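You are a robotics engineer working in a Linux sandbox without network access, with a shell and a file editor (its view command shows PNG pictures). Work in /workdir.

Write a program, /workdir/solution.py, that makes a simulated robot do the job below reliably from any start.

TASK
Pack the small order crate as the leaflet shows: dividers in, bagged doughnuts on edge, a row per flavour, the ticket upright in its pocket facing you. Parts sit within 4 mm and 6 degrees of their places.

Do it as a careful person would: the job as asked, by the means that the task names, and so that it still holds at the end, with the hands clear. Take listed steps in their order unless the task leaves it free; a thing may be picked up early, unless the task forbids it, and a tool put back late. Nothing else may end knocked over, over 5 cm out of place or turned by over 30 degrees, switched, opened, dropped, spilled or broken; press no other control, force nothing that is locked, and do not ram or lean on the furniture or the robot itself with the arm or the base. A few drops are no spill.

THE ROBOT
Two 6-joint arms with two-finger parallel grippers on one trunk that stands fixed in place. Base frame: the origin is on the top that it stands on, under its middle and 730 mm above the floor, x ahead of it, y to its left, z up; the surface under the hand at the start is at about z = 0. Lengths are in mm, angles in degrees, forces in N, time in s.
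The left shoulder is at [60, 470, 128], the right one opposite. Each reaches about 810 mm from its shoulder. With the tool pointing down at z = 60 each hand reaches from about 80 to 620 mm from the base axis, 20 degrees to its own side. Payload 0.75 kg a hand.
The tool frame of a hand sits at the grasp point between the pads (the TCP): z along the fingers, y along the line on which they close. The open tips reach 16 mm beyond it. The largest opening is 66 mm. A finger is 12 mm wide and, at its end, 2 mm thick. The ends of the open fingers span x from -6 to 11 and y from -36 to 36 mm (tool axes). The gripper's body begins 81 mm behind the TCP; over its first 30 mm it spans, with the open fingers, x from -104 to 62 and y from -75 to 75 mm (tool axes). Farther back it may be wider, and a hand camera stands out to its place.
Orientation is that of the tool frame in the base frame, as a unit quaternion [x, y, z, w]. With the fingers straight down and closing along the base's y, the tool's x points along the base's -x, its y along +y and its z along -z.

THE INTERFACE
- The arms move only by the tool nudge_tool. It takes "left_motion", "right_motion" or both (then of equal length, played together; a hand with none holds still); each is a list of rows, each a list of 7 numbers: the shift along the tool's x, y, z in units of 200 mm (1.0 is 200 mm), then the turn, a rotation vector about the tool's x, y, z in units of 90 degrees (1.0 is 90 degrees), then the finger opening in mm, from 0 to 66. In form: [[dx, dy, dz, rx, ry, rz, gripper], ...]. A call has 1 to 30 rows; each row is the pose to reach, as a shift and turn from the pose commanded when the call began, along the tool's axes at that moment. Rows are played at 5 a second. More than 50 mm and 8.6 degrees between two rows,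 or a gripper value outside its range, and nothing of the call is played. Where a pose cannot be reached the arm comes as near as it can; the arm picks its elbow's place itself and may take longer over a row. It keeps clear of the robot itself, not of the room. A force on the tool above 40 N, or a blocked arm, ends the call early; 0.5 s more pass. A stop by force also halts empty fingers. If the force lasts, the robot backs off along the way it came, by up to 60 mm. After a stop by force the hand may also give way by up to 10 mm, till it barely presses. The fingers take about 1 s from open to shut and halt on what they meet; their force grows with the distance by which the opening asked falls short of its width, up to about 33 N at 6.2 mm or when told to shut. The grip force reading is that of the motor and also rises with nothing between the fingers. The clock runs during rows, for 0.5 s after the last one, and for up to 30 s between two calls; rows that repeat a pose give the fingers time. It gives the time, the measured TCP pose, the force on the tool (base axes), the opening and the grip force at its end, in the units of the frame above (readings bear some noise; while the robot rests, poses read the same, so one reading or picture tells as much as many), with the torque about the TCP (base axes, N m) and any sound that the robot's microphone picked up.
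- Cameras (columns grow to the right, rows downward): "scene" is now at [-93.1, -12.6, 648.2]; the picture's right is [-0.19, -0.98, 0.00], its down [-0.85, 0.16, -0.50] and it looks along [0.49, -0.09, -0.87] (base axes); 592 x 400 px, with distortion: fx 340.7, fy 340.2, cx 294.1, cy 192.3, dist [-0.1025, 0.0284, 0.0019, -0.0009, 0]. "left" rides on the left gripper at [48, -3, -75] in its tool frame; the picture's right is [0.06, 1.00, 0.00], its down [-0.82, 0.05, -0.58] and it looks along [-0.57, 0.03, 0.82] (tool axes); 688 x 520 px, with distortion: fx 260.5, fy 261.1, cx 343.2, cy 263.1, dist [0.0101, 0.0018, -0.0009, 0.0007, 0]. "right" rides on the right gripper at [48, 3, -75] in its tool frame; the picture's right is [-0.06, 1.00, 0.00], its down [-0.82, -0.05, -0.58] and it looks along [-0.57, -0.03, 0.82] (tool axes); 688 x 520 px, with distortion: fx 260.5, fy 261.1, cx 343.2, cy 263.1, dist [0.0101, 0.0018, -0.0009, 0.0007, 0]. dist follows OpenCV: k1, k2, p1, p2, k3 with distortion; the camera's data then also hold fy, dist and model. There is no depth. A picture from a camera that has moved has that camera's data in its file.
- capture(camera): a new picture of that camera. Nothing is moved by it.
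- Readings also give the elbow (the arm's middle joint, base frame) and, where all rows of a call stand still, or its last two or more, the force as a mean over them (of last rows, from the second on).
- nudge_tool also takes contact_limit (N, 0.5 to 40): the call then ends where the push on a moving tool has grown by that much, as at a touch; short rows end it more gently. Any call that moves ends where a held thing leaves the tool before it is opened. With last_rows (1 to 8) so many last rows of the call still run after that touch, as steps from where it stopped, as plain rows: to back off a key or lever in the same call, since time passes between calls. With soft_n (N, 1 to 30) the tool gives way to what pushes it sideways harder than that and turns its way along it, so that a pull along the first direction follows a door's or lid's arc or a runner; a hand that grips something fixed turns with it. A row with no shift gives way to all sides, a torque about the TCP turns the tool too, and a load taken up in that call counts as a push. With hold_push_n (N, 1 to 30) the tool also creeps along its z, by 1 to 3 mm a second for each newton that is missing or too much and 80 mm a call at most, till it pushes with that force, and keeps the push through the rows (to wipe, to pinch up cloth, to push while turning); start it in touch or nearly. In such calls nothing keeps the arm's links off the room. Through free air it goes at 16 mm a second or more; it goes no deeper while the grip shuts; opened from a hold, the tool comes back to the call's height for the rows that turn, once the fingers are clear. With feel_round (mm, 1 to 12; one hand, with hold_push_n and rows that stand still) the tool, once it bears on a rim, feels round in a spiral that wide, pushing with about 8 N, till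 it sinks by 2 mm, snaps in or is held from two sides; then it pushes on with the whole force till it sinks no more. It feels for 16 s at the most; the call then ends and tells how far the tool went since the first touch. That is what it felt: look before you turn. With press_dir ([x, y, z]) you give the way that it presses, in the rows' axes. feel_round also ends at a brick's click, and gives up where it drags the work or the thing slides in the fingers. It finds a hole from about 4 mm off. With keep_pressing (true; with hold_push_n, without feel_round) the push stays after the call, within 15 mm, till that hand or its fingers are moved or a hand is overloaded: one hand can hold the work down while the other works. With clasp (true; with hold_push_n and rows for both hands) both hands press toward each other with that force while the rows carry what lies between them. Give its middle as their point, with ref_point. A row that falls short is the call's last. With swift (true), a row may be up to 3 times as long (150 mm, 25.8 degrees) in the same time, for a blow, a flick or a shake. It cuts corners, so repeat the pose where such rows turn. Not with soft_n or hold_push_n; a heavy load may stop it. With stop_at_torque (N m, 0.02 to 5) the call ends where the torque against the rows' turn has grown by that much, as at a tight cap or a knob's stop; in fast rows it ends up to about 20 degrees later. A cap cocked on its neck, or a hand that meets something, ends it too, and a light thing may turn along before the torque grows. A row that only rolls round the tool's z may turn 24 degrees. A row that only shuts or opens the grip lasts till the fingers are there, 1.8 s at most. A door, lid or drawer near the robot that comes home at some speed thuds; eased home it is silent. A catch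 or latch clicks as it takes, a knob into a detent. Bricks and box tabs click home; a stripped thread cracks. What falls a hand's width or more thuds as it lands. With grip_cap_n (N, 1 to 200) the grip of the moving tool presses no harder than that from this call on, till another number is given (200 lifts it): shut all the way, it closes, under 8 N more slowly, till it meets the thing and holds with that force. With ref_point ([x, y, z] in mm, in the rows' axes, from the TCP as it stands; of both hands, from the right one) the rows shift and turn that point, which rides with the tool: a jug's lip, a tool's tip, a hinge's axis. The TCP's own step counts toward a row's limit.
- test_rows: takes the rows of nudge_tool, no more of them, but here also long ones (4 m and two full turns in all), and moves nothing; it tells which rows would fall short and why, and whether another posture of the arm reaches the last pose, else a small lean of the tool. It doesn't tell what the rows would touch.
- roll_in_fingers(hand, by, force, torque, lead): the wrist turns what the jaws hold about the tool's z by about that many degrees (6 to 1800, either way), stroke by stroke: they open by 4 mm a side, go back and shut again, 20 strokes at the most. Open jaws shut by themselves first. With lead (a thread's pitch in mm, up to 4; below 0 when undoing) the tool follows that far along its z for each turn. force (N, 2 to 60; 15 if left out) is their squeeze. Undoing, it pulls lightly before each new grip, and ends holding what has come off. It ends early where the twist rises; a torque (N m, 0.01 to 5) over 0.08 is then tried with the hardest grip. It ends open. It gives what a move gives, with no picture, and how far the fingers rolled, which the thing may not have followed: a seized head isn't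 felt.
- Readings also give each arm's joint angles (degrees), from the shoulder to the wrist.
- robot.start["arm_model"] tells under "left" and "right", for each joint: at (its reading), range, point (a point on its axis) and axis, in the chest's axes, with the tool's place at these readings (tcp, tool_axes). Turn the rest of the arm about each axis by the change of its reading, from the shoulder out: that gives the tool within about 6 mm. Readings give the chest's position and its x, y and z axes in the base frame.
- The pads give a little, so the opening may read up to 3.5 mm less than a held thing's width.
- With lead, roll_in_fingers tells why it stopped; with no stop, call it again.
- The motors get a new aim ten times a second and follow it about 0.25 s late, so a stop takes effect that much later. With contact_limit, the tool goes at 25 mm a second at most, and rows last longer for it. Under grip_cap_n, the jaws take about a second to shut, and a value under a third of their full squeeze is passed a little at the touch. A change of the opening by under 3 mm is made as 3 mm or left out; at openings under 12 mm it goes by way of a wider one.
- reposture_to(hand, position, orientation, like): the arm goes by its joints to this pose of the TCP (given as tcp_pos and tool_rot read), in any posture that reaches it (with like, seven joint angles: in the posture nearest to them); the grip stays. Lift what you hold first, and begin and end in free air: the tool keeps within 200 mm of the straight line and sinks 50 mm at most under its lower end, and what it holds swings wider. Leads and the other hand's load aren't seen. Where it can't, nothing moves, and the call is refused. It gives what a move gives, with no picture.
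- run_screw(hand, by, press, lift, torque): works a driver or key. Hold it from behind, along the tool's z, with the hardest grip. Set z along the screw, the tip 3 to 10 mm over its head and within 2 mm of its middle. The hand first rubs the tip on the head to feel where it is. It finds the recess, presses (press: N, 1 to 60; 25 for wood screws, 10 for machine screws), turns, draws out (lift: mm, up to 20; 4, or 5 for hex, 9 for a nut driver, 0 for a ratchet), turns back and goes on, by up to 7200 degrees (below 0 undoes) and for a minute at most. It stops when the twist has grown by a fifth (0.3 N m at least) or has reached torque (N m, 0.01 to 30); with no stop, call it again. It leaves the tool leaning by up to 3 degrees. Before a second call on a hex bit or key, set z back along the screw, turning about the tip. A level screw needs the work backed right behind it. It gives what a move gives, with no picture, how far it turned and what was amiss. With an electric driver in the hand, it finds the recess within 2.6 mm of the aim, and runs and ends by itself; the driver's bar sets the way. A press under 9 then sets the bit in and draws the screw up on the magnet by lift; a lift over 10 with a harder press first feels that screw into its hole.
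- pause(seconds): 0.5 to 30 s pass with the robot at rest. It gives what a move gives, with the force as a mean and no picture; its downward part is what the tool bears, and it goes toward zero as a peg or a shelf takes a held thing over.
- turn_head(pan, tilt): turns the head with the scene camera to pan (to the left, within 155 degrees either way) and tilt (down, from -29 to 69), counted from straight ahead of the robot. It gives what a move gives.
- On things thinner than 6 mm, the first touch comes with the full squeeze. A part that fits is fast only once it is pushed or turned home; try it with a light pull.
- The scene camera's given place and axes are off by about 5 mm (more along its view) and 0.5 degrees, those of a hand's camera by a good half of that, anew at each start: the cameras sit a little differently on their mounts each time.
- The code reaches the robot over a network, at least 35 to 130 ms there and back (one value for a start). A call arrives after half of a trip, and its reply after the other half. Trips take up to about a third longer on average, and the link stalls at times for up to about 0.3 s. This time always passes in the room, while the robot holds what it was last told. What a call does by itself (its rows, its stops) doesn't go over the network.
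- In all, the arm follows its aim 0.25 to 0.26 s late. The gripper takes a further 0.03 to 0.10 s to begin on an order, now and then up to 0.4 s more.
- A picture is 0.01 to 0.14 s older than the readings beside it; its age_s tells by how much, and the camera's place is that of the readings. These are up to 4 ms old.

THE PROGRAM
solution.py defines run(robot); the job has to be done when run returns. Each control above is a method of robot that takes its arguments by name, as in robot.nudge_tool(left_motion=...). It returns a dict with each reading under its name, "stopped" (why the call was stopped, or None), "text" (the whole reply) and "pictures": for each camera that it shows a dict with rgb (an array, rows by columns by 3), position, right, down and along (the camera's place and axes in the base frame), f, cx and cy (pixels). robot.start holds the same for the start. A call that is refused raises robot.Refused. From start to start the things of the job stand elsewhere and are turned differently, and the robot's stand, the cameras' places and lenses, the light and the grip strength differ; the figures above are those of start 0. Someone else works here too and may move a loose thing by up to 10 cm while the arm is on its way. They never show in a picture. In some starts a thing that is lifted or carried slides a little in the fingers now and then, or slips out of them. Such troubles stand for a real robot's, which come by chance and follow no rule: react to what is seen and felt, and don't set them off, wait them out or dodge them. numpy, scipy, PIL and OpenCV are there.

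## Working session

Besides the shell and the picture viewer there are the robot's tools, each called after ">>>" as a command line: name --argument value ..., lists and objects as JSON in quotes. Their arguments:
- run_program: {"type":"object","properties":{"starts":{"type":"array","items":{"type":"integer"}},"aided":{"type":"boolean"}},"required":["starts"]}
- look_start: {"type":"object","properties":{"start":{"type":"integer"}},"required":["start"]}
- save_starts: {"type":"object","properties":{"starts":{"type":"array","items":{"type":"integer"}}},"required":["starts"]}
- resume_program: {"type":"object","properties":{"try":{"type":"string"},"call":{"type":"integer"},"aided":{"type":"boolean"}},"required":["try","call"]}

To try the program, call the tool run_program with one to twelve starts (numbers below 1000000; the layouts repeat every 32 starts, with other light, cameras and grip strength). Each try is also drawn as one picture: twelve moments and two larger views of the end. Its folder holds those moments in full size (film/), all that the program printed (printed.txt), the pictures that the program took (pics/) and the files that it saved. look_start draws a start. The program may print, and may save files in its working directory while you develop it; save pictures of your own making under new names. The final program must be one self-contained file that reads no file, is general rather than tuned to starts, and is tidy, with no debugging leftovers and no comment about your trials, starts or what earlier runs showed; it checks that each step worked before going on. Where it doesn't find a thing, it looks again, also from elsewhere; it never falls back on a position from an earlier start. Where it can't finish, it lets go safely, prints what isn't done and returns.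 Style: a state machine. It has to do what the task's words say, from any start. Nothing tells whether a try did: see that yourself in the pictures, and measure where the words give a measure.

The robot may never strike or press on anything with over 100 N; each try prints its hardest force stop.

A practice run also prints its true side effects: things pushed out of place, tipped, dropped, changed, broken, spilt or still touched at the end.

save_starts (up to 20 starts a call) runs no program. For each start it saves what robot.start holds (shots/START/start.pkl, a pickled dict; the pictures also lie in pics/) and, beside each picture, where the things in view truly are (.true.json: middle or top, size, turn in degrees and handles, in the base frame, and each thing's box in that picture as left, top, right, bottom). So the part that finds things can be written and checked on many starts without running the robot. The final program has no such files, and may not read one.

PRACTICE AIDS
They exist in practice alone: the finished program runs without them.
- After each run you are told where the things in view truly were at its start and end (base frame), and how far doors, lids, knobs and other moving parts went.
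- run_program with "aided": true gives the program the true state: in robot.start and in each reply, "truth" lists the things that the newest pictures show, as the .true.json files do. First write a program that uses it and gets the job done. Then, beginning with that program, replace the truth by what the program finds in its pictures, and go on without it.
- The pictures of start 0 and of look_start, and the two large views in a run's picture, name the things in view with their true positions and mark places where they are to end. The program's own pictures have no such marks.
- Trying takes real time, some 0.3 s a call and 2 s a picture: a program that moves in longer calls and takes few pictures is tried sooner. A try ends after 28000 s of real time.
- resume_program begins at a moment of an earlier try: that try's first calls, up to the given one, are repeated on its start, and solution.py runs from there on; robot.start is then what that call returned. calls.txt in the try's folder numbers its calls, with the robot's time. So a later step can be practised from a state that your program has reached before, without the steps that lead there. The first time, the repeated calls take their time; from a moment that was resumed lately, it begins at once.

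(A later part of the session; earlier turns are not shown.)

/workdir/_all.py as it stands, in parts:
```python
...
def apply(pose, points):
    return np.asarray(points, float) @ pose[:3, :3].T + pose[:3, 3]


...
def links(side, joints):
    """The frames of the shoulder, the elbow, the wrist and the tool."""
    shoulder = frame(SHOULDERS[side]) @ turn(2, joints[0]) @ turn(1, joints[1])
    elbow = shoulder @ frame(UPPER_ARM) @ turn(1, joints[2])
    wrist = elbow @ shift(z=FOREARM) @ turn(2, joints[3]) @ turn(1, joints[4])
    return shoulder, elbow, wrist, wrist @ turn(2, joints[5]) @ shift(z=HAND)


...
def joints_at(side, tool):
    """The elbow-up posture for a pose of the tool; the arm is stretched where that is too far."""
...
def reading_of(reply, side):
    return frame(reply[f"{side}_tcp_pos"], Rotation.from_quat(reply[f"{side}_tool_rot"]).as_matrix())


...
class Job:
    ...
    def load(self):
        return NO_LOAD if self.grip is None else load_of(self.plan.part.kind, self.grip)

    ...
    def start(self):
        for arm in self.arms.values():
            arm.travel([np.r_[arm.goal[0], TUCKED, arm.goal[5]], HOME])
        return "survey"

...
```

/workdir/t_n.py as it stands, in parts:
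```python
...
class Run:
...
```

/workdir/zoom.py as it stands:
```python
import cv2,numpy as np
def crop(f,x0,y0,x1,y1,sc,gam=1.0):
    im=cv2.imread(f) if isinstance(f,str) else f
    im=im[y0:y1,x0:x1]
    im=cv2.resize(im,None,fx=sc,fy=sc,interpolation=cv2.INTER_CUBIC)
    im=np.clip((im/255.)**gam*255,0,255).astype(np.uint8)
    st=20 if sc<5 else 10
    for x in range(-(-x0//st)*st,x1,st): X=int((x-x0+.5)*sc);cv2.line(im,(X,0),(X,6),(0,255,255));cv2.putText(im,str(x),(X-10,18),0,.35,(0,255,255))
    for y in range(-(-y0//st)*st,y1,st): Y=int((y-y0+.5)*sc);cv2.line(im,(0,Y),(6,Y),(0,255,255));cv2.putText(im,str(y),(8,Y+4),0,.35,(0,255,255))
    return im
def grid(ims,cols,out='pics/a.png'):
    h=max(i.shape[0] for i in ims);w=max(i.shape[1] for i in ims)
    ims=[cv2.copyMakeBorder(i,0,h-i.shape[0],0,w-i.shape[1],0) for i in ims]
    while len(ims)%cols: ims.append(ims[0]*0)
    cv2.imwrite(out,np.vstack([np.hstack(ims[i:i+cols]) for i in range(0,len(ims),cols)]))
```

```bash
cd /workdir && sed -n 330,640p parts/p8*.py
```

```text
            for tilt, roll, opening in ((0, 0, 66), (14, 50, 41), (-14, -50, 54), (10, -25, 66), (-10, 25, 48)):
                if sightings < 3:
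                    self.arms[side].opening = opening
                    view = self.view_crate(side, tilt, roll)
                    self.see_fingers(view, self.arms[side].width)
                    self.views.append(view)
                    crate = self.see_crate(view, 0.55, 9)
                    if crate is not None:
                        sightings += 1
                        pocket += sum(sign * shown(view, "blue", crate, (0, sign * 101, 71), (30, 1.5, 1)) for sign in (1, -1))
            if sightings < 2:
                raise Trouble(f"the {side} camera does not make out the crate")
        note(self, "pocket", None, pocket)
        self.calibration.state[Calibration.CRATE][2] += 180 * (pocket < 0)
        self.crate.pose, self.calibrated = self.calibration.crate(), True
        self.map_table()
        return "choose"

    def choose(self):
        places = self.open_places()
        self.plans += 1
        if not places:
            return "inspect"
        if self.plans > MOST_PLANS:
            return "give_up"
        if self.grip is not None:
            return self.choose_for_held(places)
        if self.suspects and self.missing():
            return "examine"
        if not self.packed and abs(wrap(yaw_of(self.crate.pose) - POCKET_FAR)) > 15:
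            tickets = [part for part in self.parts if part.kind.name == "ticket"]
            plan = self.planner(self.crate).turning(self.crate, tickets)
        else:
            plan = self.choose_part(places)
        note(self, "plan", None, plan)
        if plan.cost > HOPELESS:
            raise Trouble("no arm can make the next move")
        self.plan, self.misses = plan, 0
        return "approach"

    def choose_part(self, places):
        """What lies loose in the crate comes first, then a fallen doughnut unless it is hard to get at."""
        kind, crate = places[0].kind, self.crate.pose
        parts = [part for part in self.parts if part.kind is kind or part.fallen and self.wanted(part.kind.name)]
        if not parts:
            raise Trouble(f"no {kind.name} is in sight")
        inside = [part for part in parts if covers(self.crate.kind.body, crate, part.pose)]
        parts = inside[:1] or parts
        places = [place for place in places if all(gap(part.pose, crate @ place.pose) > 45 for part in inside[1:])] or places
        plan = cheapest(self.planner(part).righting(part, next(place for place in PLACES if place.kind is part.kind), crate)
                        for part in parts if part.fallen)
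        standing_parts = [part for part in parts if not part.fallen]
        if plan.cost > 4 * RELAY_COST and standing_parts:
            move = self.planner().next_move(standing_parts, places, crate)
            return move if move.cost < HOPELESS else plan
        return plan

    def choose_for_held(self, places):
        """Packs what is in the hand if it can; else it goes on to its stop, or back to where it stood."""
        planner, held = self.planner(), self.plan._replace(cost=0, hold=self.plan.hold._replace(tool=self.grip))
        plan = cheapest(planner.packing([held], place, self.crate.pose) for place in places if place.kind is held.part.kind)
        if plan.cost < HOPELESS and held.hold.square and self.may_retry():
            self.plan = plan._replace(hold=self.plan.hold)
            return "align"
        if self.plan.place:
            self.distrust_hold(4)
            self.plan = self.plan._replace(goal=held.part.pose, place=None)
        return "set_down"

    def examine(self):
        """Looks closely, from three sides, where a missing doughnut is suspected."""
        near = np.r_[self.suspects.pop(0)[:2], 50]
        side = min(SIDES, key=lambda side: abs(norm((near - SHOULDERS[side])[:2]) - 340))
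        self.arms[side].opening = 66
        views = [self.view_of(side, near, 170, tilt, lean, 0) for tilt, lean in ((25, 15), (0, -15), (-25, 15))]
        fits = {flavour: find_fallen(views, flavour, near, self.doughnuts()) for flavour in self.missing()}
        flavour = max(fits, key=lambda name: fits[name].score)
        note(self, "examine", None, (views, flavour, near, self.doughnuts(), fits[flavour]))
        if fits[flavour].score > 0.2:
            self.parts.append(Part(KINDS[flavour], settled(fits[flavour].pose)))
        return "choose"

    def approach(self):
        """Looks at the part from above; plans anew if it is not as it was thought to be."""
        part, hold = self.plan.part, self.plan.hold
        before = part.pose
        self.arm.opening = part.kind.opening
        self.go_to(self.plan.side, self.above(part.pose @ hold.tool @ shift(z=-50), rise_of(part.kind, part.pose) - 40))
        self.follow_part(part, 7, 10)
        if gap(before, part.pose) > 15 or norm(between(before, part.pose)[3:]) > 12:
            return "choose"
        tools = [shift(z=height) @ part.pose @ hold.tool for height in (50, 25, -2)]
        if not all(within_limits(self.calibration.joints(self.plan.side, tool)) for tool in tools) or not self.arm.allows(tools):
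            self.distrust_hold(HOPELESS)
            return "choose"
        return hold.state

    def grasp(self):
        part, hold, arm = self.plan.part, self.plan.hold, self.arm
        tips = apply(part.pose @ hold.tool, [(PINCH[0], side * (part.kind.opening / 2 + 6), -4) for side in (-1, 1)])
        up = unit(Z - part.pose[2, 1] * part.pose[:3, 1])
        if self.planner(part).room.clearance(np.c_[tips, (6, 6)]) < 6:
            arm.opening = min(part.kind.opening, part.kind.width + 8)
        arm.glide(frame(25 * up) @ part.pose @ hold.tool @ shift(z=-25), 12)
        self.follow_part(part, 2, 3)
        self.distrust_hold(4)
        arm.settle(frame((30 + 10 * (part is self.crate)) * up) @ part.pose @ hold.tool)
        if not arm.lower(part.pose @ hold.tool, 3):
            raise Trouble(f"the fingers landed on the {part.kind.name}")
        arm.rest()
        arm.grip(0, part.kind.force)
        note(self, "grasp", None, arm.width)
        if not self.holding():
            raise Trouble(f"the fingers missed the {part.kind.name}")
        self.grip = hold.tool @ moved(between(part.pose @ hold.tool, arm.tool) * ([1, 0, 1, 0, 1, 0] if hold.square else 1))
        self.held_shape = part.kind.held_shape
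        if part.kind.name in FLAVOURS and hold.square:
            view = self.look(arm.side)
            note(self, "reference", view, None, inv(self.grip @ self.calibration.mount(arm.side)))
            self.held_shape = tailored(view, self.held_shape, inv(self.grip @ self.calibration.mount(arm.side)))
        elif part.kind.name in ("divider", "ticket") and self.follow_grip(self.look(arm.side), (6, 0.7, 0.4)) < 0.3:
            self.grip = None
            raise Trouble(f"the {part.kind.name} does not sit in the fingers as it should")
        self.failures.pop()
        self.withdraw(rise_of(part.kind, part.pose))
        return "align" if self.plan.place else "set_down"

    def scoop(self):
        """Tips a flat doughnut up: one finger presses on its far half and goes on, till the other has it from below."""
        part, hold, arm = self.plan.part, self.plan.hold, self.arm
        arm.opening = 66
        arm.glide(shift(z=35) @ part.pose @ hold.tool, 12)
        self.follow_part(part, 2, 3)
        self.distrust_hold(1)
        start = part.pose @ hold.tool
        arm.settle(start)
        arm.stroke(32 * unit(start[:3, 2] * (1, 1, 0)), 4, 4)
        note(self, "stroke", None, change_of(inv(start) @ arm.tool))
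        lifted = shift(z=25) @ arm.tool
        for _ in range(2):
            with suppress(Stopped):    # the doughnut may turn in the fingers, which feels like losing it
                arm.grip(0, 6)
                note(self, "scoop", None, arm.width)
                arm.glide(lifted, 3, free=False)
        if self.holding():
            self.grip = scooped(part, hold, arm.width)
        else:
            arm.grip(66)
            self.lose_track(part.pose)
        self.withdraw(rise_of(part.kind, part.pose) - 25)
        return "choose" if self.grip is None else "set_down"

    def drag(self):
        """Slides a flat doughnut along with the fingertips."""
        part, hold, arm = self.plan.part, self.plan.hold, self.arm
        arm.opening = 20
        arm.glide(shift(z=35) @ part.pose @ hold.tool, 12)
        self.distrust_hold(2)
        arm.settle(part.pose @ hold.tool)
        arm.stroke((self.plan.goal - part.pose)[:3, 3], 5)
        arm.rest()
        self.withdraw(rise_of(part.kind, part.pose))
        self.lose_track(self.plan.goal)
        return "choose"

    def set_down(self):
        part, goal, arm = self.plan.part, self.plan.goal, self.arm
        self.go_to(arm.side, self.above(goal @ self.grip, rise_of(part.kind, goal)))
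        if not self.holding():
            raise Trouble(f"the {part.kind.name} has left the fingers")
        if self.plan.hold.state == "scoop":
            self.grip = scooped(part, self.plan.hold, arm.width)
        elif part is not self.crate and self.plan.hold.square:
            self.follow_grip(self.look(arm.side))
        note(self, "carried", None, None)
        arm.glide(shift(z=25) @ goal @ self.grip, 10)
        arm.lower(shift(z=-1) @ goal @ self.grip, 4)
        arm.rest()
        righted, part.pose = part.fallen, levelled(arm.tool @ inv(self.grip), goal)
        arm.grip(66 if righted else part.kind.opening)
        self.grip = None
        self.withdraw(rise_of(part.kind, goal), unit(Z - righted * arm.tool[:3, 2]))
        if righted:
            self.lose_track(part.pose)
        if part is self.crate:
            self.calibration.set_crate(part.pose, 5, 3)
            self.follow_crate(self.view_crate(arm.side))
        return "choose"

    def align(self):
        """Brings the part over its place, and sees how the two lie to each other."""
        place, arm, kind = self.plan.place, self.arm, self.plan.part.kind
        seat = min((place.pose @ side for side in kind.turns), key=lambda pose: abs(between(self.plan.goal, self.crate.pose @ pose)[5]))
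        aside, over = (shift(z=rise_of(kind, seat)) @ self.crate.pose @ step @ seat @ self.grip for step in (place.aside, SAME))
        self.go_to(arm.side, aside if self.planner().strain_at(arm.side, aside, self.load) < 5 else over)
        view = self.look(arm.side)
        self.seat = self.follow_crate(view) @ seat
        if self.follow_grip(view) < FAINT and self.misses:
            self.misses = len(DITHER)
            return "choose"
        if not arm.allows([self.seat @ shift(z=height) @ self.grip for height in (50, 25, -2)]):
            self.distrust_hold(HOPELESS)
            self.misses = len(DITHER)
            return "choose"
        return "insert"

    def insert(self):
        place, arm, kind = self.plan.place, self.arm, self.plan.part.kind
        depth = place.mouth - place.pose[2, 3] - kind.body[:, 2].min()
        seat = self.seat @ shift(*DITHER[self.misses])

        def tool(height):
            return seat @ shift(z=height) @ self.grip

        for _ in range(3):
            arm.settle(tool(depth + 7))
            miss = change_of(inv(seat @ shift(z=depth + 7)) @ arm.tool @ inv(self.grip))
            if abs(miss[1]) < 0.7 and abs(miss[0]) < 1.5:
                break
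        note(self, "hover", None, miss)
        entered = arm.lower(tool(depth - 12), 5) and self.has_entered(6)
        note(self, "entered", None, entered)
        seated = entered and (arm.lower(tool(0), 1.5) or arm.tool[2, 3] - tool(0)[2, 3] < 4)
        note(self, "seated", None, seated)
        arm.rest()
        if not self.holding():
            raise Trouble(f"the {kind.name} has left the fingers")
        if not seated:
            arm.glide(tool(depth + 20), 5, free=False)
            self.misses += 1
            return "align" if self.may_retry() else "choose"
        arm.grip(max(kind.width + 6, 14))
        self.parts.remove(self.plan.part)
        self.packed.append(place)
        self.seatings[place] += 1
        self.grip = None
        self.withdraw(75)
        return "check"

    def check(self):
        self.verify([self.look(self.plan.side)], [self.plan.place], 3.0)
        self.troubles = 0
        return "choose"

    def inspect(self):
        """Looks the whole crate over once more."""
        side = self.nearest_first()[0]
        self.arms[side].opening = 66
        self.verify([self.view_crate(side, tilt, roll) for tilt, roll in ((10, 35), (-10, -35))], PLACES, 3.4)
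        return "choose" if self.open_places() else "finish"

    def recover(self):
        """Frees the working hand from whatever it is among."""
        if self.plan.side:
            arm = self.arm
            arm.rest()
            dropped = self.grip is not None and not self.holding()
            if dropped:
                self.grip = None
            if self.grip is None and self.plan.part in self.parts and self.plan.part.kind.name in FLAVOURS:
                self.lose_track(arm.tool if dropped else self.plan.part.pose)
            if self.grip is None and arm.opening == 0:
                arm.grip(self.plan.part.kind.opening)
            if arm.tool[2, 3] < 150:
                self.withdraw(max(170 - arm.tool[2, 3], 40))
            if self.grip is None:
                self.plan = NO_PLAN
        return "survey" if self.troubles <= PATIENCE else "give_up"

    def give_up(self):
        """Puts back what is in the hand."""
        if self.grip is not None:
            if self.plan.place:
                self.plan = self.plan._replace(goal=self.plan.part.pose, place=None)
            self.set_down()
        return "finish"

    def finish(self):
        if self.clutter is not None:
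            self.go(SIDES[0], HOME)
        return "report"

    def report(self):
        missing = [place.name for place in PLACES if place not in self.packed or place in self.askew]
        print(f"Not done: {', '.join(missing)}." if missing else "The crate is packed.")


def run(robot):
    job, state = Job(robot), "start"
    while state:
        try:
            state = getattr(job, state)()
        except (Trouble, robot.Refused) as trouble:
            note(job, "TROUBLE", None, f"{state}: {trouble}")
            print(f"Trouble in the state {state}: {trouble}.")
            job.troubles += 1
            state = "recover" if job.troubles <= PATIENCE + 3 else "report"
```

```bash
cd /workdir && cat x_dev.py x_knock.py t_n.py t_log.py build.py sub.py; ls runs/040* 
```

```text
# ---- development harness: logs against the truth when it is there
import pickle, time, traceback
np.set_printoptions(precision=1, suppress=True, linewidth=200)
LOG = []
class Spy:
    def __init__(s, robot): s._r, s.start, s.Refused, s.n, s.pics, s.truth, s.t = robot, robot.start, robot.Refused, 0, 0, robot.start.get("truth"), 0
    def __getattr__(s, name):
        def call(**kw):
            r = getattr(s._r, name)(**kw); s.n += 1
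            s.truth = r.get("truth", s.truth); s.t = r.get("time_s", s.t)
            odd = {k: v for k, v in r.items() if v and k not in s.start and k not in ("truth", "pictures", "text") and "allow a turn" not in k and "mean force" not in k and "so far" not in k}
            if odd: say("  reply", name, odd)
            LOG.append(("call", s.n, name, {k: v for k, v in kw.items() if "motion" not in k}, {k: v for k, v in r.items() if k not in ("pictures", "text")}))
            return r
        return call
LINES = []
def say(*a): LINES.append(" ".join(str(x) for x in a))
def true_pose(t):
    n = t["name"]
    if "order crate" in n: return standing(*t["centre"][:2], 0, t["yaw"]) @ shift(y=-3.5)
    return standing(*t["centre"], t["yaw"] + 90 * n.endswith("divider"))
def versus(job, name, pose):
    T = [t for t in job.robot.truth or [] if name + " doughnut" in t["name"] or t["name"].endswith(name)]
    if not T: return ""
    t = min(T, key=lambda t: norm(true_pose(t)[:3, 3] - pose[:3, 3])); P = true_pose(t)
    if abs(wrap(yaw_of(P) - yaw_of(pose))) > 90: P = P @ HALF_TURN
    return "true-err %s tilt %s" % (between(P, pose)[[0, 1, 2, 5]], t["tilt"])
def rel(job, name, pose, crate):
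    T = [t for t in job.robot.truth or [] if "order crate" in t["name"]]
    return versus(job, name, true_pose(T[0]) @ (HALF_TURN if abs(wrap(T[0]["yaw"] - yaw_of(crate))) > 90 else SAME) @ inv(crate) @ pose) if T else ""
def lying(job, name, pose):
    T = [t for t in job.robot.truth or [] if name + " doughnut" in t["name"]]
    if not T: return ""
    t = min(T, key=lambda t: norm(t["centre"] - pose[:3, 3])); return "TRUE %s tilt %s yaw %s" % (np.array(t["centre"]), t["tilt"], t["yaw"])
def note(job, what, view, value, guess=None, *more):
    tag = "[%d] %s" % (job.robot.n, what)
    if view is not None: LOG.append((what, job.robot.n, view.camera, view.pose, view.doubt, value and tuple(value), guess, more[0].kind.name if what == "check" else job.plan.part and job.plan.part.kind.name))
    if what == "fingers": say(tag, "%.2f" % value.share)
    elif what == "crate": say(tag, view.camera, "%.2f" % value.share, between(guess, value.pose))
    elif what == "part": say(tag, "%.2f" % value.share, "score %.2f" % value.score, between(guess, value.pose), versus(job, job.plan.part.kind.name, value.pose))
    elif what == "held": say(tag, "%.2f" % value.share, between(guess, value.pose)[[0, 2, 4]], "slid %+.1f" % (more[1].score - more[0].score), between(guess, more[1].pose)[[0, 2, 4]], rel(job, job.plan.part.kind.name, job.arm.tool @ inv(job.grip), job.crate.pose))
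    elif what == "check": say(tag, more[0].name, "%.2f score %.2f" % (value.share, value.score), between(guess, value.pose)[[0, 1, 5]], rel(job, more[0].kind.name, guess, job.crate.pose))
    elif what == "plan":
        if value.side: T = value.hold.tool; say(tag, value.part.kind.name, value.part.pose[:2, 3], value.side, "lean %.0f" % np.degrees(np.arctan2(-T[2, 0], -T[2, 2])), value.hold.square, value.hold.state, "rest %d" % value.hold.rest[2, 2], "cost %.1f" % value.cost, value.place.name if value.place else value.goal[:2, 3], versus(job, value.part.kind.name, value.part.pose))
    elif what in ("entered", "seated"): say(tag, value, change_of(inv(job.seat) @ job.arm.tool @ inv(job.grip)), "w", job.arm.width)
    elif what == "reference": pass
    elif what == "examine":
        views, flavour, near, known, f = value
        LOG.append(("examine", job.robot.n, [(v.pose, v.doubt) for v in views], flavour, near, known, tuple(f)))
        say(tag, flavour, near[:2], "score %.2f share %.2f" % (f.score, f.share), f.pose is not None and (f.pose[:3, 3], f.pose[2, :3] * 100, lying(job, flavour, f.pose)))
    elif what == "scoop": say(tag, value)
    elif what == "map": say(tag, "suspects", [s[:2] for s in job.suspects], "trays", [t[:2, 3] for t in job.trays], *("\n      %s %s %s" % (p.kind.name, p.pose[:2, 3], versus(job, p.kind.name, p.pose)) for p in job.parts))
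    elif what == "carried": say(tag, versus(job, job.plan.part.kind.name, job.arm.tool @ inv(job.grip)))
    elif what == "TROUBLE":
        say(tag, value); print(tag, value[:100]); job.total = getattr(job, "total", 0) + 1
        if job.total > 16 or job.troubles > 5: raise SystemError("dev limit")
    else: say(tag, value)
def verdict(truth):
    C = [true_pose(t) for t in truth if "order crate" in t["name"]]
    if not C: return "no crate"
    out = []
    for place in PLACES:
        T = [t for t in truth if place.kind.name + " doughnut" in t["name"] or t["name"].endswith(place.kind.name)]
        if not T: out.append("-"); continue
        t = min(T, key=lambda t: gap(true_pose(t), C[0] @ place.pose)); d = inv(C[0] @ place.pose) @ true_pose(t)
        out.append("%.1f/%.0f" % (norm(d[:3, 3]), max(abs(wrap(yaw_of(d), 360 if place.kind.name == "ticket" else 180)), t["tilt"])))
    return " ".join(out)
_run = run
def run(robot):
    t0 = time.process_time(); spy = Spy(robot)
    try: _run(spy)
    except Exception: say(traceback.format_exc()[-700:]); print(traceback.format_exc()[-(40 if "dev limit" in traceback.format_exc() else 400):])
    open("notes.txt", "w").write("\n".join(LINES) + "\n"); pickle.dump(LOG, open("log.pkl", "wb"))
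    if spy.truth: print(verdict(spy.truth))
    print("cpu %.0f" % (time.process_time() - t0))
# ---- fault injection: a doughnut is knocked flat before it is fetched
RND = np.random.default_rng(int(time.time()))
_approach = Job.approach
def approach(job):
    part, hold, arm = job.plan.part, job.plan.hold, job.arm
    n = sum("KNOCKED" in l for l in LINES)
    if part.kind.name in FLAVOURS and not part.fallen and n < 5 and not getattr(job, "just", 0) and not covers(job.crate.kind.body, job.crate.pose, part.pose):
        pl = job.planner(part); far = RND.uniform(30, 55)
        def tool(s, y, z=8): return part.pose @ shift(0, s * y, z) @ hold.tool
        ways = [s for s in (-1, 1) if pl.room.clearance(np.array([[*apply(part.pose, (0, s * (far + 25), 20)), 33], [*apply(part.pose, (0, -s * 30, 30)), 6]])) > 0
                and all(pl.strain_at(arm.side, tool(s, y, z)) < 6 for y, z in ((-32, 8), (far, 8), (far, 70)))]
        if ways and RND.random() < 0.8:
            s = RND.choice(ways); arm.opening = 3
            job.go_to(arm.side, job.above(tool(s, -32), 70)); arm.glide(tool(s, -32), 8); arm.glide(tool(s, 0), 4, free=False); arm.glide(tool(s, far, 8), 8, free=False); job.withdraw(70)
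            say("KNOCKED", part.pose[:3, 3]); job.just = 1
    elif job.plan.place: job.just = getattr(job, "just", 0)
    return _approach(job)
Job.approach = approach
_check = Job.check
def check(job):
    job.just = 0
    return _check(job)
Job.check = check
from dev import *
import sys
class Run:
    def __init__(s,run):
        s.dir=glob.glob(f'runs/{run}*')[0];s.L=pickle.load(open(s.dir+'/log.pkl','rb'))
        fs=[f for f in sorted(glob.glob(s.dir+'/pics/*.png'),key=lambda f:int(os.path.basename(f).split('_')[0])) if not os.path.basename(f).startswith('000')]
        caps=[(l[1],l[3]['camera']) for l in s.L if l[0]=='call' and l[2]=='capture']
        s.files={};k=0
        for n,c in caps:
            while k<len(fs) and c not in os.path.basename(fs[k]): k+=1
            if k<len(fs): s.files[n]=(c,fs[k]);k+=1
        s.bal={}
    def view(s,n):
        c,f=s.files[n]
        if c not in s.bal:
            s.bal[c]=Balance()
            for cc,ff in [x for x in s.files.values() if x[0]==c][:8]: s.bal[c].correct(pic(ff)['rgb'])
        v=View(c,pic(f),s.bal[c])
        for l in s.L:
            if l[0]!='call' and l[1]==n: v.pose,v.doubt=l[3],l[4]
        return v
    def notes(s,n=None,what=None): return [l for l in s.L if l[0]!='call' and (n is None or l[1]==n) and (what is None or l[0]==what)]
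    def overlay(s,n,sc=1):
        v=s.view(n);im=canvas(v,sc)
        for l in s.notes(n):
            if not l[5]: continue
            P=l[5][0]
            if l[0]=='crate': dots(im,v,crate_shape,P,sc,(255,0,255))
            elif l[0]=='held': dots(im,v,KINDS[l[7]].held_shape,P,sc,(0,255,255))
            elif l[0] in('part','check'): dots(im,v,(KINDS[l[7]].loose_look if l[0]=='part' else KINDS[l[7]].packed_look).shape,inv(v.pose)@P,sc,(255,0,0))
        cv2.putText(im,str(n),(5,20),0,.7,(0,255,255),2)
        return im
    def truth(s,n): 
        T=None
        for l in s.L:
            if l[0]=='call' and l[1]<=n: T=l[4].get('truth',T)
        return T
    def reply(s,n): return [l for l in s.L if l[0]=='call' and l[1]==n][0][4]
def true_pose(t):
    n = t["name"]
    if "order crate" in n: return standing(*t["centre"][:2], 0, t["yaw"]) @ shift(y=-3.5)
    return standing(*t["centre"], t["yaw"] + 90 * n.endswith("divider"))
if __name__=='__main__':
    R=Run(sys.argv[1]);sc=float(os.environ.get('SC',1))
    grid([R.overlay(int(n),sc) for n in sys.argv[2:]],int(os.environ.get('C',2)))
import sys,glob,re
for run in sys.argv[1].split(','):
  for d in sorted(glob.glob('runs/%s*'%run)):
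    L=open(d+'/notes.txt').read().split('\n');print('==',d)
    on=False
    for l in L:
        if re.search('DROPPED|KNOCKED|TROUBLE',l): on=True
        if on and re.search(r'DROPPED|KNOCKED|TROUBLE|examine|scoop|stroke|plan|map|reply|carried|Error|File',l) : print(l[:230])
        if on and re.search(r'check',l): on=False; print(l[:100])
import glob,sys,re
def source(skip=()):
    return ''.join(open(f).read() for f in sorted(glob.glob('/workdir/parts/p*.py')) if not any(k in f for k in skip))
if __name__=='__main__':
    s=source()
    if sys.argv[1:]:
        s=s.replace('            print(f"Trouble in the state {state}: {trouble}.")\n','')
        s+=''.join(open(f).read() for f in sys.argv[1:])
    else: s=re.sub(r'(?m)^ +note\(.*\n','',s)
    open('/workdir/solution.py','w').write(s.rstrip()+'\n')
def sub(p,*pairs):
    import glob
    p=glob.glob('/workdir/parts/'+p+'*')[0] if len(p)==2 else p
    s=open(p).read()
    for a,b in pairs:
        assert a in s,(p,a)
        s=s.replace(a,b)
    open(p,'w').write(s)
runs/040_start12:
calls.txt
film
film.png
log.pkl
notes.txt
pics
printed.txt
solution.py

runs/040_start21:
calls.txt
film
film.png
log.pkl
notes.txt
pics
printed.txt
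solution.py

runs/040_start23:
calls.txt
film
film.png
log.pkl
notes.txt
pics
printed.txt
solution.py

runs/040_start7:
calls.txt
film
film.png
log.pkl
notes.txt
pics
printed.txt
solution.py
```

```bash
cd /workdir && grep -v "reply\|^      " runs/040_start12/notes.txt | tail -32 | cut -c1-260; echo ======; grep -v "reply\|^      " runs/040_start21/notes.txt | tail -30 | cut -c1-260; echo =====; grep -v "reply\|^      " runs/040_start23/notes.txt | tail -50 | cut -c1-200
```

```text
[390] examine chocolate [ 197.6 -321.7] score 0.46 share 0.52 (array([ 193.8, -321.2,   38.2]), array([-3.4, -3.5, 99.9]), 'TRUE [ 193. -321.   40.] tilt 0 yaw -82.0')
[390] plan chocolate [ 193.8 -321.2] right lean 0 True grasp rest 1 cost 0.2 the middle chocolate doughnut true-err [-0.3 -0.8 -1.8 -0.6] tilt 0
[392] part 0.63 score 0.61 [1.7 0.6 0.  0.  0.  1.9] true-err [ 1.4 -0.2 -1.8  1.3] tilt 0
[394] TROUBLE grasp: the right arm was stopped (stopped: stopped in row 6 (right hand): the arm was blocked (upper arm on something outside); the commanded pose is now the measured one)
[443] crate scene 0.55 [-0.3  0.1 -0.1 -0.  -0.  -0.1]
[443] map suspects [array([ 197.6, -321.5]), array([ 317.9, -432.5]), array([ 530.5, -237.8]), array([ 528.5, -128.4]), array([511.9,  81.5])] trays [array([280.6, 229.3]), array([ 246.4, -269.9])] 
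[450] examine chocolate [ 197.6 -321.5] score 0.47 share 0.53 (array([ 193.1, -321.4,   38. ]), array([-3.6,  0.1, 99.9]), 'TRUE [ 193. -321.   40.] tilt 0 yaw -82.0')
[450] plan chocolate [ 193.1 -321.4] right lean 0 True grasp rest 1 cost 0.2 the middle chocolate doughnut true-err [-0.4 -0.  -2.  -0.7] tilt 0
[452] part 0.61 score 0.60 [ 1.6 -0.6  0.   0.   0.   1.3] true-err [ 1.1 -0.7 -2.   0.6] tilt 0
[454] TROUBLE grasp: the right arm was stopped (stopped: stopped in row 5 (right hand): the arm was blocked (upper arm on something outside); the commanded pose is now the measured one)
[457] TROUBLE recover: the right arm was stopped (stopped: stopped in row 8 (right hand): the arm was blocked (upper arm on something outside); the commanded pose is now the measured one)
[504] crate scene 0.55 [-0.4  0.1 -0.1 -0.  -0.  -0.2]
[504] map suspects [array([ 197.4, -321.5]), array([ 317.4, -432.5]), array([ 514.5, -235.1]), array([ 528.3, -128.1]), array([511.4,  82.9])] trays [array([280.5, 229.3]), array([ 243.9, -271.2])] 
[511] examine chocolate [ 197.4 -321.5] score 0.50 share 0.55 (array([ 193. , -319.2,   37.9]), array([ 2.6, -6.2, 99.8]), 'TRUE [ 193. -321.   40.] tilt 0 yaw -82.0')
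[511] plan chocolate [ 193.  -319.2] right lean 0 True grasp rest 1 cost 0.2 the middle chocolate doughnut true-err [ 1.8 -0.2 -2.1  0.9] tilt 0
[513] part 0.60 score 0.59 [-0.4 -0.2  0.   0.   0.   0.1] true-err [ 1.4 -0.5 -2.1  1. ] tilt 0
[515] TROUBLE grasp: the right arm was stopped (stopped: stopped in row 7 (right hand): the arm was blocked (upper arm on something outside); the commanded pose is now the measured one)
[518] TROUBLE recover: the right arm was stopped (stopped: stopped in row 9 (right hand): the arm was blocked (upper arm on something outside); the commanded pose is now the measured one)
t arm was stopped (stopped: stopped in row 9 (right hand): the arm was blocked (upper arm on something outside); the commanded pose is now the measured one)

During handling of the above exception, another exception occurred:

Traceback (most recent call last):
  File "solution.py", line 2104, in run
    try: _run(spy)
  File "solution.py", line 2031, in run
    note(job, "TROUBLE", None, f"{state}: {trouble}")
    ~~~~^^^^^^^^^^^^^^^^^^^^^^^^^^^^^^^^^^^^^^^^^^^^^
  File "solution.py", line 2089, in note
    if job.total > 16 or job.troubles > 5: raise SystemError("dev limit")
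SystemError: dev limit

======
[181] TROUBLE examine: the right arm was stopped (right hand out of reach, approached as far as the arm can: row 2 (row 2: the arm would meet the robot's body; short by 14.0 mm and 1.0 degrees))
[191] crate scene 0.60 [-0.1 -0.1  0.5  0.1 -0.  -0.1]
[191] map suspects [array([ 165.9, -384.4]), array([ 146.2, -321.2]), array([ 379.9, -426.1]), array([ 520.8, -193.5]), array([523.1, -83.4])] trays [array([ 329.7, -259.9]), array([280. , 228.1])] 
[198] TROUBLE examine: the right arm was stopped (right hand out of reach, approached as far as the arm can: row 2 (row 2: the arm would meet the robot's body; short by 13.0 mm and 1.0 degrees))
[246] crate scene 0.62 [-0.1  0.1  0.4  0.  -0.  -0.2]
[246] map suspects [array([ 167.7, -383.6]), array([ 146.2, -321.2]), array([ 380.1, -426.2]), array([ 519.7, -195.4]), array([521.7, -85.5])] trays [array([ 330. , -264.2]), array([279.4, 228.1])] 
[250] TROUBLE examine: the right arm was stopped (stopped: stopped in row 23 (right hand): the arm was blocked (upper arm on something outside); the commanded pose is now the measured one)
[296] crate scene 0.61 [ 0.  -0.1  0.4  0.1 -0.   0. ]
[296] map suspects [array([ 167.7, -383.4]), array([ 146.2, -321.2]), array([ 379.3, -426.3]), array([ 518.7, -194.8]), array([521.7, -85.8])] trays [array([ 331. , -258.6]), array([281.5, 227.3])] 
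[300] TROUBLE examine: the right arm was stopped (stopped: stopped in row 24 (right hand): the arm was blocked (upper arm on something outside); the commanded pose is now the measured one)
[346] crate scene 0.61 [ 0.1 -0.1  0.4  0.1 -0.  -0.2]
[346] map suspects [array([ 167.5, -383. ]), array([ 146.2, -321.2]), array([ 379.6, -425.9]), array([ 518.5, -194.8]), array([520.9, -85.2])] trays [array([ 330.8, -258.4]), array([281.4, 227.2])] 
[350] TROUBLE examine: the right arm was stopped (stopped: stopped in row 23 (right hand): the arm was blocked (upper arm on something outside); the commanded pose is now the measured one)
[396] crate scene 0.61 [-0.1 -0.1  0.4  0.1 -0.  -0.1]
[396] map suspects [array([ 167.6, -382.9]), array([ 146.2, -321.2]), array([ 379.8, -425.1]), array([ 518.7, -195.1]), array([520.8, -85.6])] trays [array([ 329.5, -264. ]), array([281.2, 227.2])] 
[400] TROUBLE examine: the right arm was stopped (stopped: stopped in row 23 (right hand): the arm was blocked (upper arm on something outside); the commanded pose is now the measured one)
 arm was stopped (stopped: stopped in row 23 (right hand): the arm was blocked (upper arm on something outside); the commanded pose is now the measured one)

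During handling of the above exception, another exception occurred:

Traceback (most recent call last):
  File "solution.py", line 2104, in run
    try: _run(spy)
  File "solution.py", line 2031, in run
    note(job, "TROUBLE", None, f"{state}: {trouble}")
    ~~~~^^^^^^^^^^^^^^^^^^^^^^^^^^^^^^^^^^^^^^^^^^^^^
  File "solution.py", line 2089, in note
    if job.total > 16 or job.troubles > 5: raise SystemError("dev limit")
SystemError: dev limit

=====
[752] map suspects [array([ 174. , -518.4]), array([ 215.4, -682.8]), array([ 543.2, -532.8]), array([ 552.1, -426.1]), array([ 554.2, -213.9])] trays [array([334.4, -20.4]), array([ 583.1, -212.5]), 
[761] examine pineapple [ 174.  -518.4] score 0.48 share 0.55 (array([ 176.9, -525.6,   31.3]), array([  0.9,  -2.9, 100. ]), 'TRUE [ 184. -523.   36.] tilt 0 yaw 77.0')
[761] plan pineapple [ 176.9 -525.6] right lean 10 True grasp rest 1 cost 37.2 the middle pineapple doughnut true-err [-4.1  6.3  0.  -1.9] tilt 0
[763] part 0.59 score 0.59 [3.2 3.6 0.  0.  0.  1.7] true-err [-0.8  9.9  0.  -0.1] tilt 0
[764] TROUBLE choose: no arm can make the next move
[772] crate scene 0.63 [-1.1  0.1 -0.1  0.  -0.  -0.2]
[772] map suspects [array([ 179.2, -515.8]), array([ 244.9, -651.1]), array([ 543.1, -532.6]), array([ 551.3, -425.3]), array([ 554.5, -213.5])] trays [array([334.6, -20.1]), array([ 583.3, -212.5]), 
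[781] examine pineapple [ 179.2 -515.8] score 0.47 share 0.54 (array([ 177.1, -525. ,   30.8]), array([ -1.6,   0.2, 100. ]), 'TRUE [ 184. -523.   36.] tilt 0 yaw 77.0')
[781] plan pineapple [ 177.1 -525. ] right lean 20 True grasp rest 1 cost 35.8 the middle pineapple doughnut true-err [ 3.5 -6.3  0.  -2.7] tilt 0
[783] part 0.55 score 0.54 [-2.8 -4.   0.   0.   0.   3.1] true-err [  0.6 -10.2   0.    0.3] tilt 0
[784] TROUBLE choose: no arm can make the next move
[830] crate scene 0.63 [-1.   0.5  0.   0.  -0.  -0.2]
[830] map suspects [array([ 175.2, -520. ]), array([ 215.2, -682.3]), array([ 524.1, -522.7]), array([ 547.8, -424.9]), array([ 550. , -213.7])] trays [array([328.3, -32.7]), array([ 583. , -212.4]), 
[840] examine pineapple [ 175.2 -520. ] score 0.45 share 0.52 (array([ 176.6, -525.5,   31.1]), array([ -0.7,   2.7, 100. ]), 'TRUE [ 184. -523.   36.] tilt 0 yaw 77.0')
[840] plan pineapple [ 176.6 -525.5] right lean 30 True grasp rest 1 cost 36.6 the middle pineapple doughnut true-err [ 4.1 -6.7  0.  -3.2] tilt 0
[842] part 0.59 score 0.58 [-3.4 -3.9  0.   0.   0.   2.9] true-err [  0.4 -10.4   0.   -0.3] tilt 0
[843] TROUBLE choose: no arm can make the next move
[889] crate scene 0.63 [-0.8  0.5 -0.2  0.  -0.  -0.2]
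[889] map suspects [array([ 173.6, -518.1]), array([ 242.6, -650.7]), array([ 210.6, -684.3]), array([ 527.7, -524.1]), array([ 547.4, -424.8])] trays [array([328.6, -32.7]), array([ 583.2, -212.4]), 
[899] examine pineapple [ 173.6 -518.1] score 0.48 share 0.55 (array([ 177. , -525.2,   30.9]), array([ -1.5,   1.5, 100. ]), 'TRUE [ 184. -523.   36.] tilt 0 yaw 77.0')
[899] plan pineapple [ 177.  -525.2] right lean -24 True grasp rest 1 cost 38.7 the middle pineapple doughnut true-err [ 3.7 -6.3  0.  -2.1] tilt 0
[901] part 0.58 score 0.57 [-2.  -2.8  0.   0.   0.   3. ] true-err [ 1.6 -9.   0.   0.9] tilt 0
[902] TROUBLE choose: no arm can make the next move
[948] crate scene 0.63 [-1.   0.5 -0.1  0.  -0.  -0.2]
[948] map suspects [array([ 175.4, -519.8]), array([ 242.5, -649.5]), array([ 210.7, -684.4]), array([ 530.3, -524.7]), array([ 547.6, -425. ])] trays [array([328.4, -32.9]), array([ 582.9, -212.4]), 
[958] examine pineapple [ 175.4 -519.8] score 0.46 share 0.53 (array([ 176.4, -525.6,   31.6]), array([  0.4,  -2.4, 100. ]), 'TRUE [ 184. -523.   36.] tilt 0 yaw 77.0')
[958] plan pineapple [ 176.4 -525.6] right lean -12 True grasp rest 1 cost 37.4 the middle pineapple doughnut true-err [-4.2  6.8  0.  -3.3] tilt 0
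[961] part 0.59 score 0.56 [3.1 2.9 0.  0.  0.  2.6] true-err [-1.   9.5  0.  -0.7] tilt 0
[962] TROUBLE choose: no arm can make the next move
[1008] crate scene 0.63 [-1.1  0.1 -0.   0.  -0.  -0.2]
[1008] map suspects [array([ 174.2, -518.5]), array([ 215.5, -681.5]), array([ 359.6, -360. ]), array([ 538.2, -530.4]), array([ 546.7, -424. ])] trays [array([328.4, -32.9]), array([ 582.8, -212.4]),
[1018] examine pineapple [ 174.2 -518.5] score 0.46 share 0.53 (array([ 176.4, -525.5,   31.6]), array([ -0. ,   1.2, 100. ]), 'TRUE [ 184. -523.   36.] tilt 0 yaw 77.0')
[1018] TROUBLE choose: no arm can make the next move
ob, state)()
  File "solution.py", line 1774, in choose
    raise Trouble("no arm can make the next move")
<run_path>.Trouble: no arm can make the next move

During handling of the above exception, another exception occurred:

Traceback (most recent call last):
  File "solution.py", line 2104, in run
    try: _run(spy)
  File "solution.py", line 2031, in run
    note(job, "TROUBLE", None, f"{state}: {trouble}")
    ~~~~^^^^^^^^^^^^^^^^^^^^^^^^^^^^^^^^^^^^^^^^^^^^^
  File "solution.py", line 2089, in note
    if job.total > 16 or job.troubles > 5: raise SystemError("dev limit")
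SystemError: dev limit
```

```bash
cd /workdir && cat t_wall.py; cat dev.py | head -40; grep -n "GRID\b\|^CELL\|^GRID" parts/p[345]*.py | head
```

```text
from dev import *
ims=[]
for s in (0,9,12,1,18,26):
    v=View(pic(f'shots/{s}/pics/000_scene.png'),Balance());im=canvas(v)
    for y in range(-900,-450,100):
        q=v.project(np.array([(x,y,-730.) for x in range(-400,100,50)]));cv2.polylines(im,[q.astype(np.int32)],False,(0,0,255) if y%200 else (255,0,0),1)
    ims.append(cv2.resize(im[230:400,340:592],None,fx=1.4,fy=1.4,interpolation=cv2.INTER_CUBIC))
    m=v.sample('table',v.project(GRID))>.5;print(s,'table end',GRID[...,1][m&(GRID[...,0]>300)&(GRID[...,0]<600)].min())
grid(ims,3)
import build,json,glob,pickle,time,os
open('/workdir/_all.py','w').write(build.source())
from _all import *
from zoom import crop,grid
np.set_printoptions(precision=2,suppress=True,linewidth=200)
def pic(f):
    d=json.load(open(f.replace('.png','.json')));d['rgb']=cv2.imread(f)[...,::-1].copy();return d
def canvas(v,sc=1):
    return cv2.resize(np.clip(v.rgb[...,::-1]*1.3,0,255).astype(np.uint8),None,fx=sc,fy=sc,interpolation=cv2.INTER_CUBIC if sc>1 else cv2.INTER_AREA)
def dots(im,v,shape,M,sc=1,col=(0,0,255),r=1):
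    for e in shape(inv(M)[:3,3]):
        P=apply(M,e.points);uv=v.pixels(P);ok=(P[:,2]>15)&(v.sample(e.cover,uv,1)<.5)
        for u in (uv[ok]+.5)*sc-.5: cv2.circle(im,tuple(np.round(u*16).astype(int)),int(r*12),col,-1,cv2.LINE_AA,4)
    return im
parts/p5_search.py:3:CELL = 5.0
parts/p5_search.py:4:GRID = np.stack(np.meshgrid(np.arange(-200, 850, CELL), np.arange(-1000, 800, CELL), [0.0], indexing="ij"), -1)[:, :, 0]
parts/p5_search.py:41:    keep = (areas > least) & (areas < most) & (middles > GRID[0, 0] - Z).all(1) & (middles[:, :2] < GRID[-1, -1, :2]).all(1)
parts/p5_search.py:47:    taken = view.sample("not table", view.project(GRID[::2, ::2] + Z * height), 0.5)
parts/p5_search.py:57:        poses.append(standing(*GRID[2 * i, 2 * j], yaws[k]))
```

```bash
cd /workdir && export OMP_NUM_THREADS=1 OPENBLAS_NUM_THREADS=1 && cat > t_blk.py <<'E'
from t_n import *
for run in sys.argv[1:]:
    R=Run(run)
    for l in R.L:
        if l[0]=='call' and l[4].get('stopped') and 'blocked' in l[4]['stopped']:
            r=l[4]; side='right' if 'right' in l[4]['stopped'] else 'left'
            j=joints_at(side,reading_of(r,side)); sh,el,wr,t=links(side,j)
            print(run,l[1],l[4]['stopped'][35:80],j,'elbow',el[:3,3],r[side+'_elbow'],'corner',apply(sh,Z*300))
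E
python t_blk.py 040_start12 040_start21 040_start23; python - <<'E'
import pickle,json
s=pickle.load(open('/workdir/shots/12/start.pkl','rb'))
print(s['arm_model']['right'] if isinstance(s['arm_model'],dict) else s['arm_model'])
E
grep -l "upper arm" runs/*/notes.txt runs/*/printed.txt 2>/dev/null
```

```text
040_start12 372 arm was blocked (upper arm on something outsi [ 50.72 -22.4  128.96  -3.81  80.54 -47.69] elbow [  22.46 -515.89  428.05] [23.0, -516.1, 428.1] corner [ -12.39 -558.51  405.35]
040_start12 375 arm was blocked (upper arm on something outsi [ 50.79 -22.35 124.22  -3.91  86.73 -47.48] elbow [  22.71 -515.72  428.11] [23.0, -516.1, 428.1] corner [ -12.11 -558.39  405.47]
040_start12 394 arm was blocked (upper arm on something outsi [ 51.95 -21.31 129.54  -3.01  78.22 -46.45] elbow [  27.   -512.16  429.13] [27.0, -512.0, 428.9] corner [  -7.19 -555.85  407.49]
040_start12 454 arm was blocked (upper arm on something outsi [ 50.45 -22.43 128.83  -3.9   80.71 -47.06] elbow [  22.18 -515.8   428.03] [21.9, -515.9, 428.0] corner [ -12.87 -558.25  405.31]
040_start12 457 arm was blocked (upper arm on something outsi [ 50.41 -22.4  123.71  -4.04  87.41 -47.32] elbow [  22.23 -515.67  428.06] [21.9, -515.9, 428.0] corner [ -12.86 -558.1   405.36]
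040_start12 515 arm was blocked (upper arm on something outsi [ 51.02 -22.35 134.83  -3.44  71.61 -48.09] elbow [  22.9  -515.85  428.11] [23.1, -515.9, 428.0] corner [ -11.74 -558.67  405.47]
040_start12 518 arm was blocked (upper arm on something outsi [ 51.01 -22.41 129.8   -3.05  78.76 -48.39] elbow [  22.67 -516.12  428.04] [23.1, -515.9, 428.0] corner [ -11.97 -558.9   405.34]
040_start21 250  arm was blocked (upper arm on something outs [ 31.36 -29.39 120.6    2.08 103.1   -1.21] elbow [ -21.4  -519.6   418.62] [-20.9, -519.1, 418.9] corner [ -65.71 -546.6   389.4 ]
040_start21 300  arm was blocked (upper arm on something outs [ 31.69 -29.1  120.45   2.03 103.    -1.03] elbow [ -19.89 -519.32  419.09] [-20.1, -519.0, 419.0] corner [ -64.17 -546.65  390.12]
040_start21 350  arm was blocked (upper arm on something outs [ 32.   -28.92 120.36   2.16 103.11  -0.81] elbow [ -18.81 -519.25  419.39] [-19.0, -518.9, 419.1] corner [ -63.02 -546.87  390.6 ]
040_start21 400  arm was blocked (upper arm on something outs [ 31.69 -29.1  120.25   2.1  103.16  -1.34] elbow [ -19.88 -519.32  419.09] [-20.0, -519.0, 419.1] corner [ -64.15 -546.65  390.13]
{'at': [39.79, 4.26, 0.0, 79.98, -0.13, 96.28, 39.59], 'range': [[-175.0, 175.0], [-104.0, 70.0], [0.0, 0.0], [2.0, 178.0], [-175.0, 175.0], [-105.0, 126.0], [-175.0, 175.0]], 'point': [[60.0, -470.0, -48.0], [60.0, -470.0, 0.0], [60.0, -470.0, 0.0], [122.8, -417.7, 294.8], [275.7, -290.4, 314.8], [352.1, -226.7, 324.9], [351.5, -227.5, 220.1]], 'axis': [[0.0, 0.0, 1.0], [-0.64, 0.7684, 0.0], [0.0, 0.0, 0.0], [-0.64, 0.7684, 0.0], [0.7645, 0.6368, 0.1003], [-0.6398, 0.7685, -0.0022], [-0.0055, -0.0075, -1.0]], 'slides': [False, False, False, False, False, False, False], 'tcp': [351.1, -228.2, 125.1], 'tool_axes': [[-1.0, -0.0025, 0.0048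], [-0.0025, 1.0, -0.0075], [-0.0047, -0.0075, -1.0]]}
runs/040_start12/notes.txt
runs/040_start21/notes.txt
```

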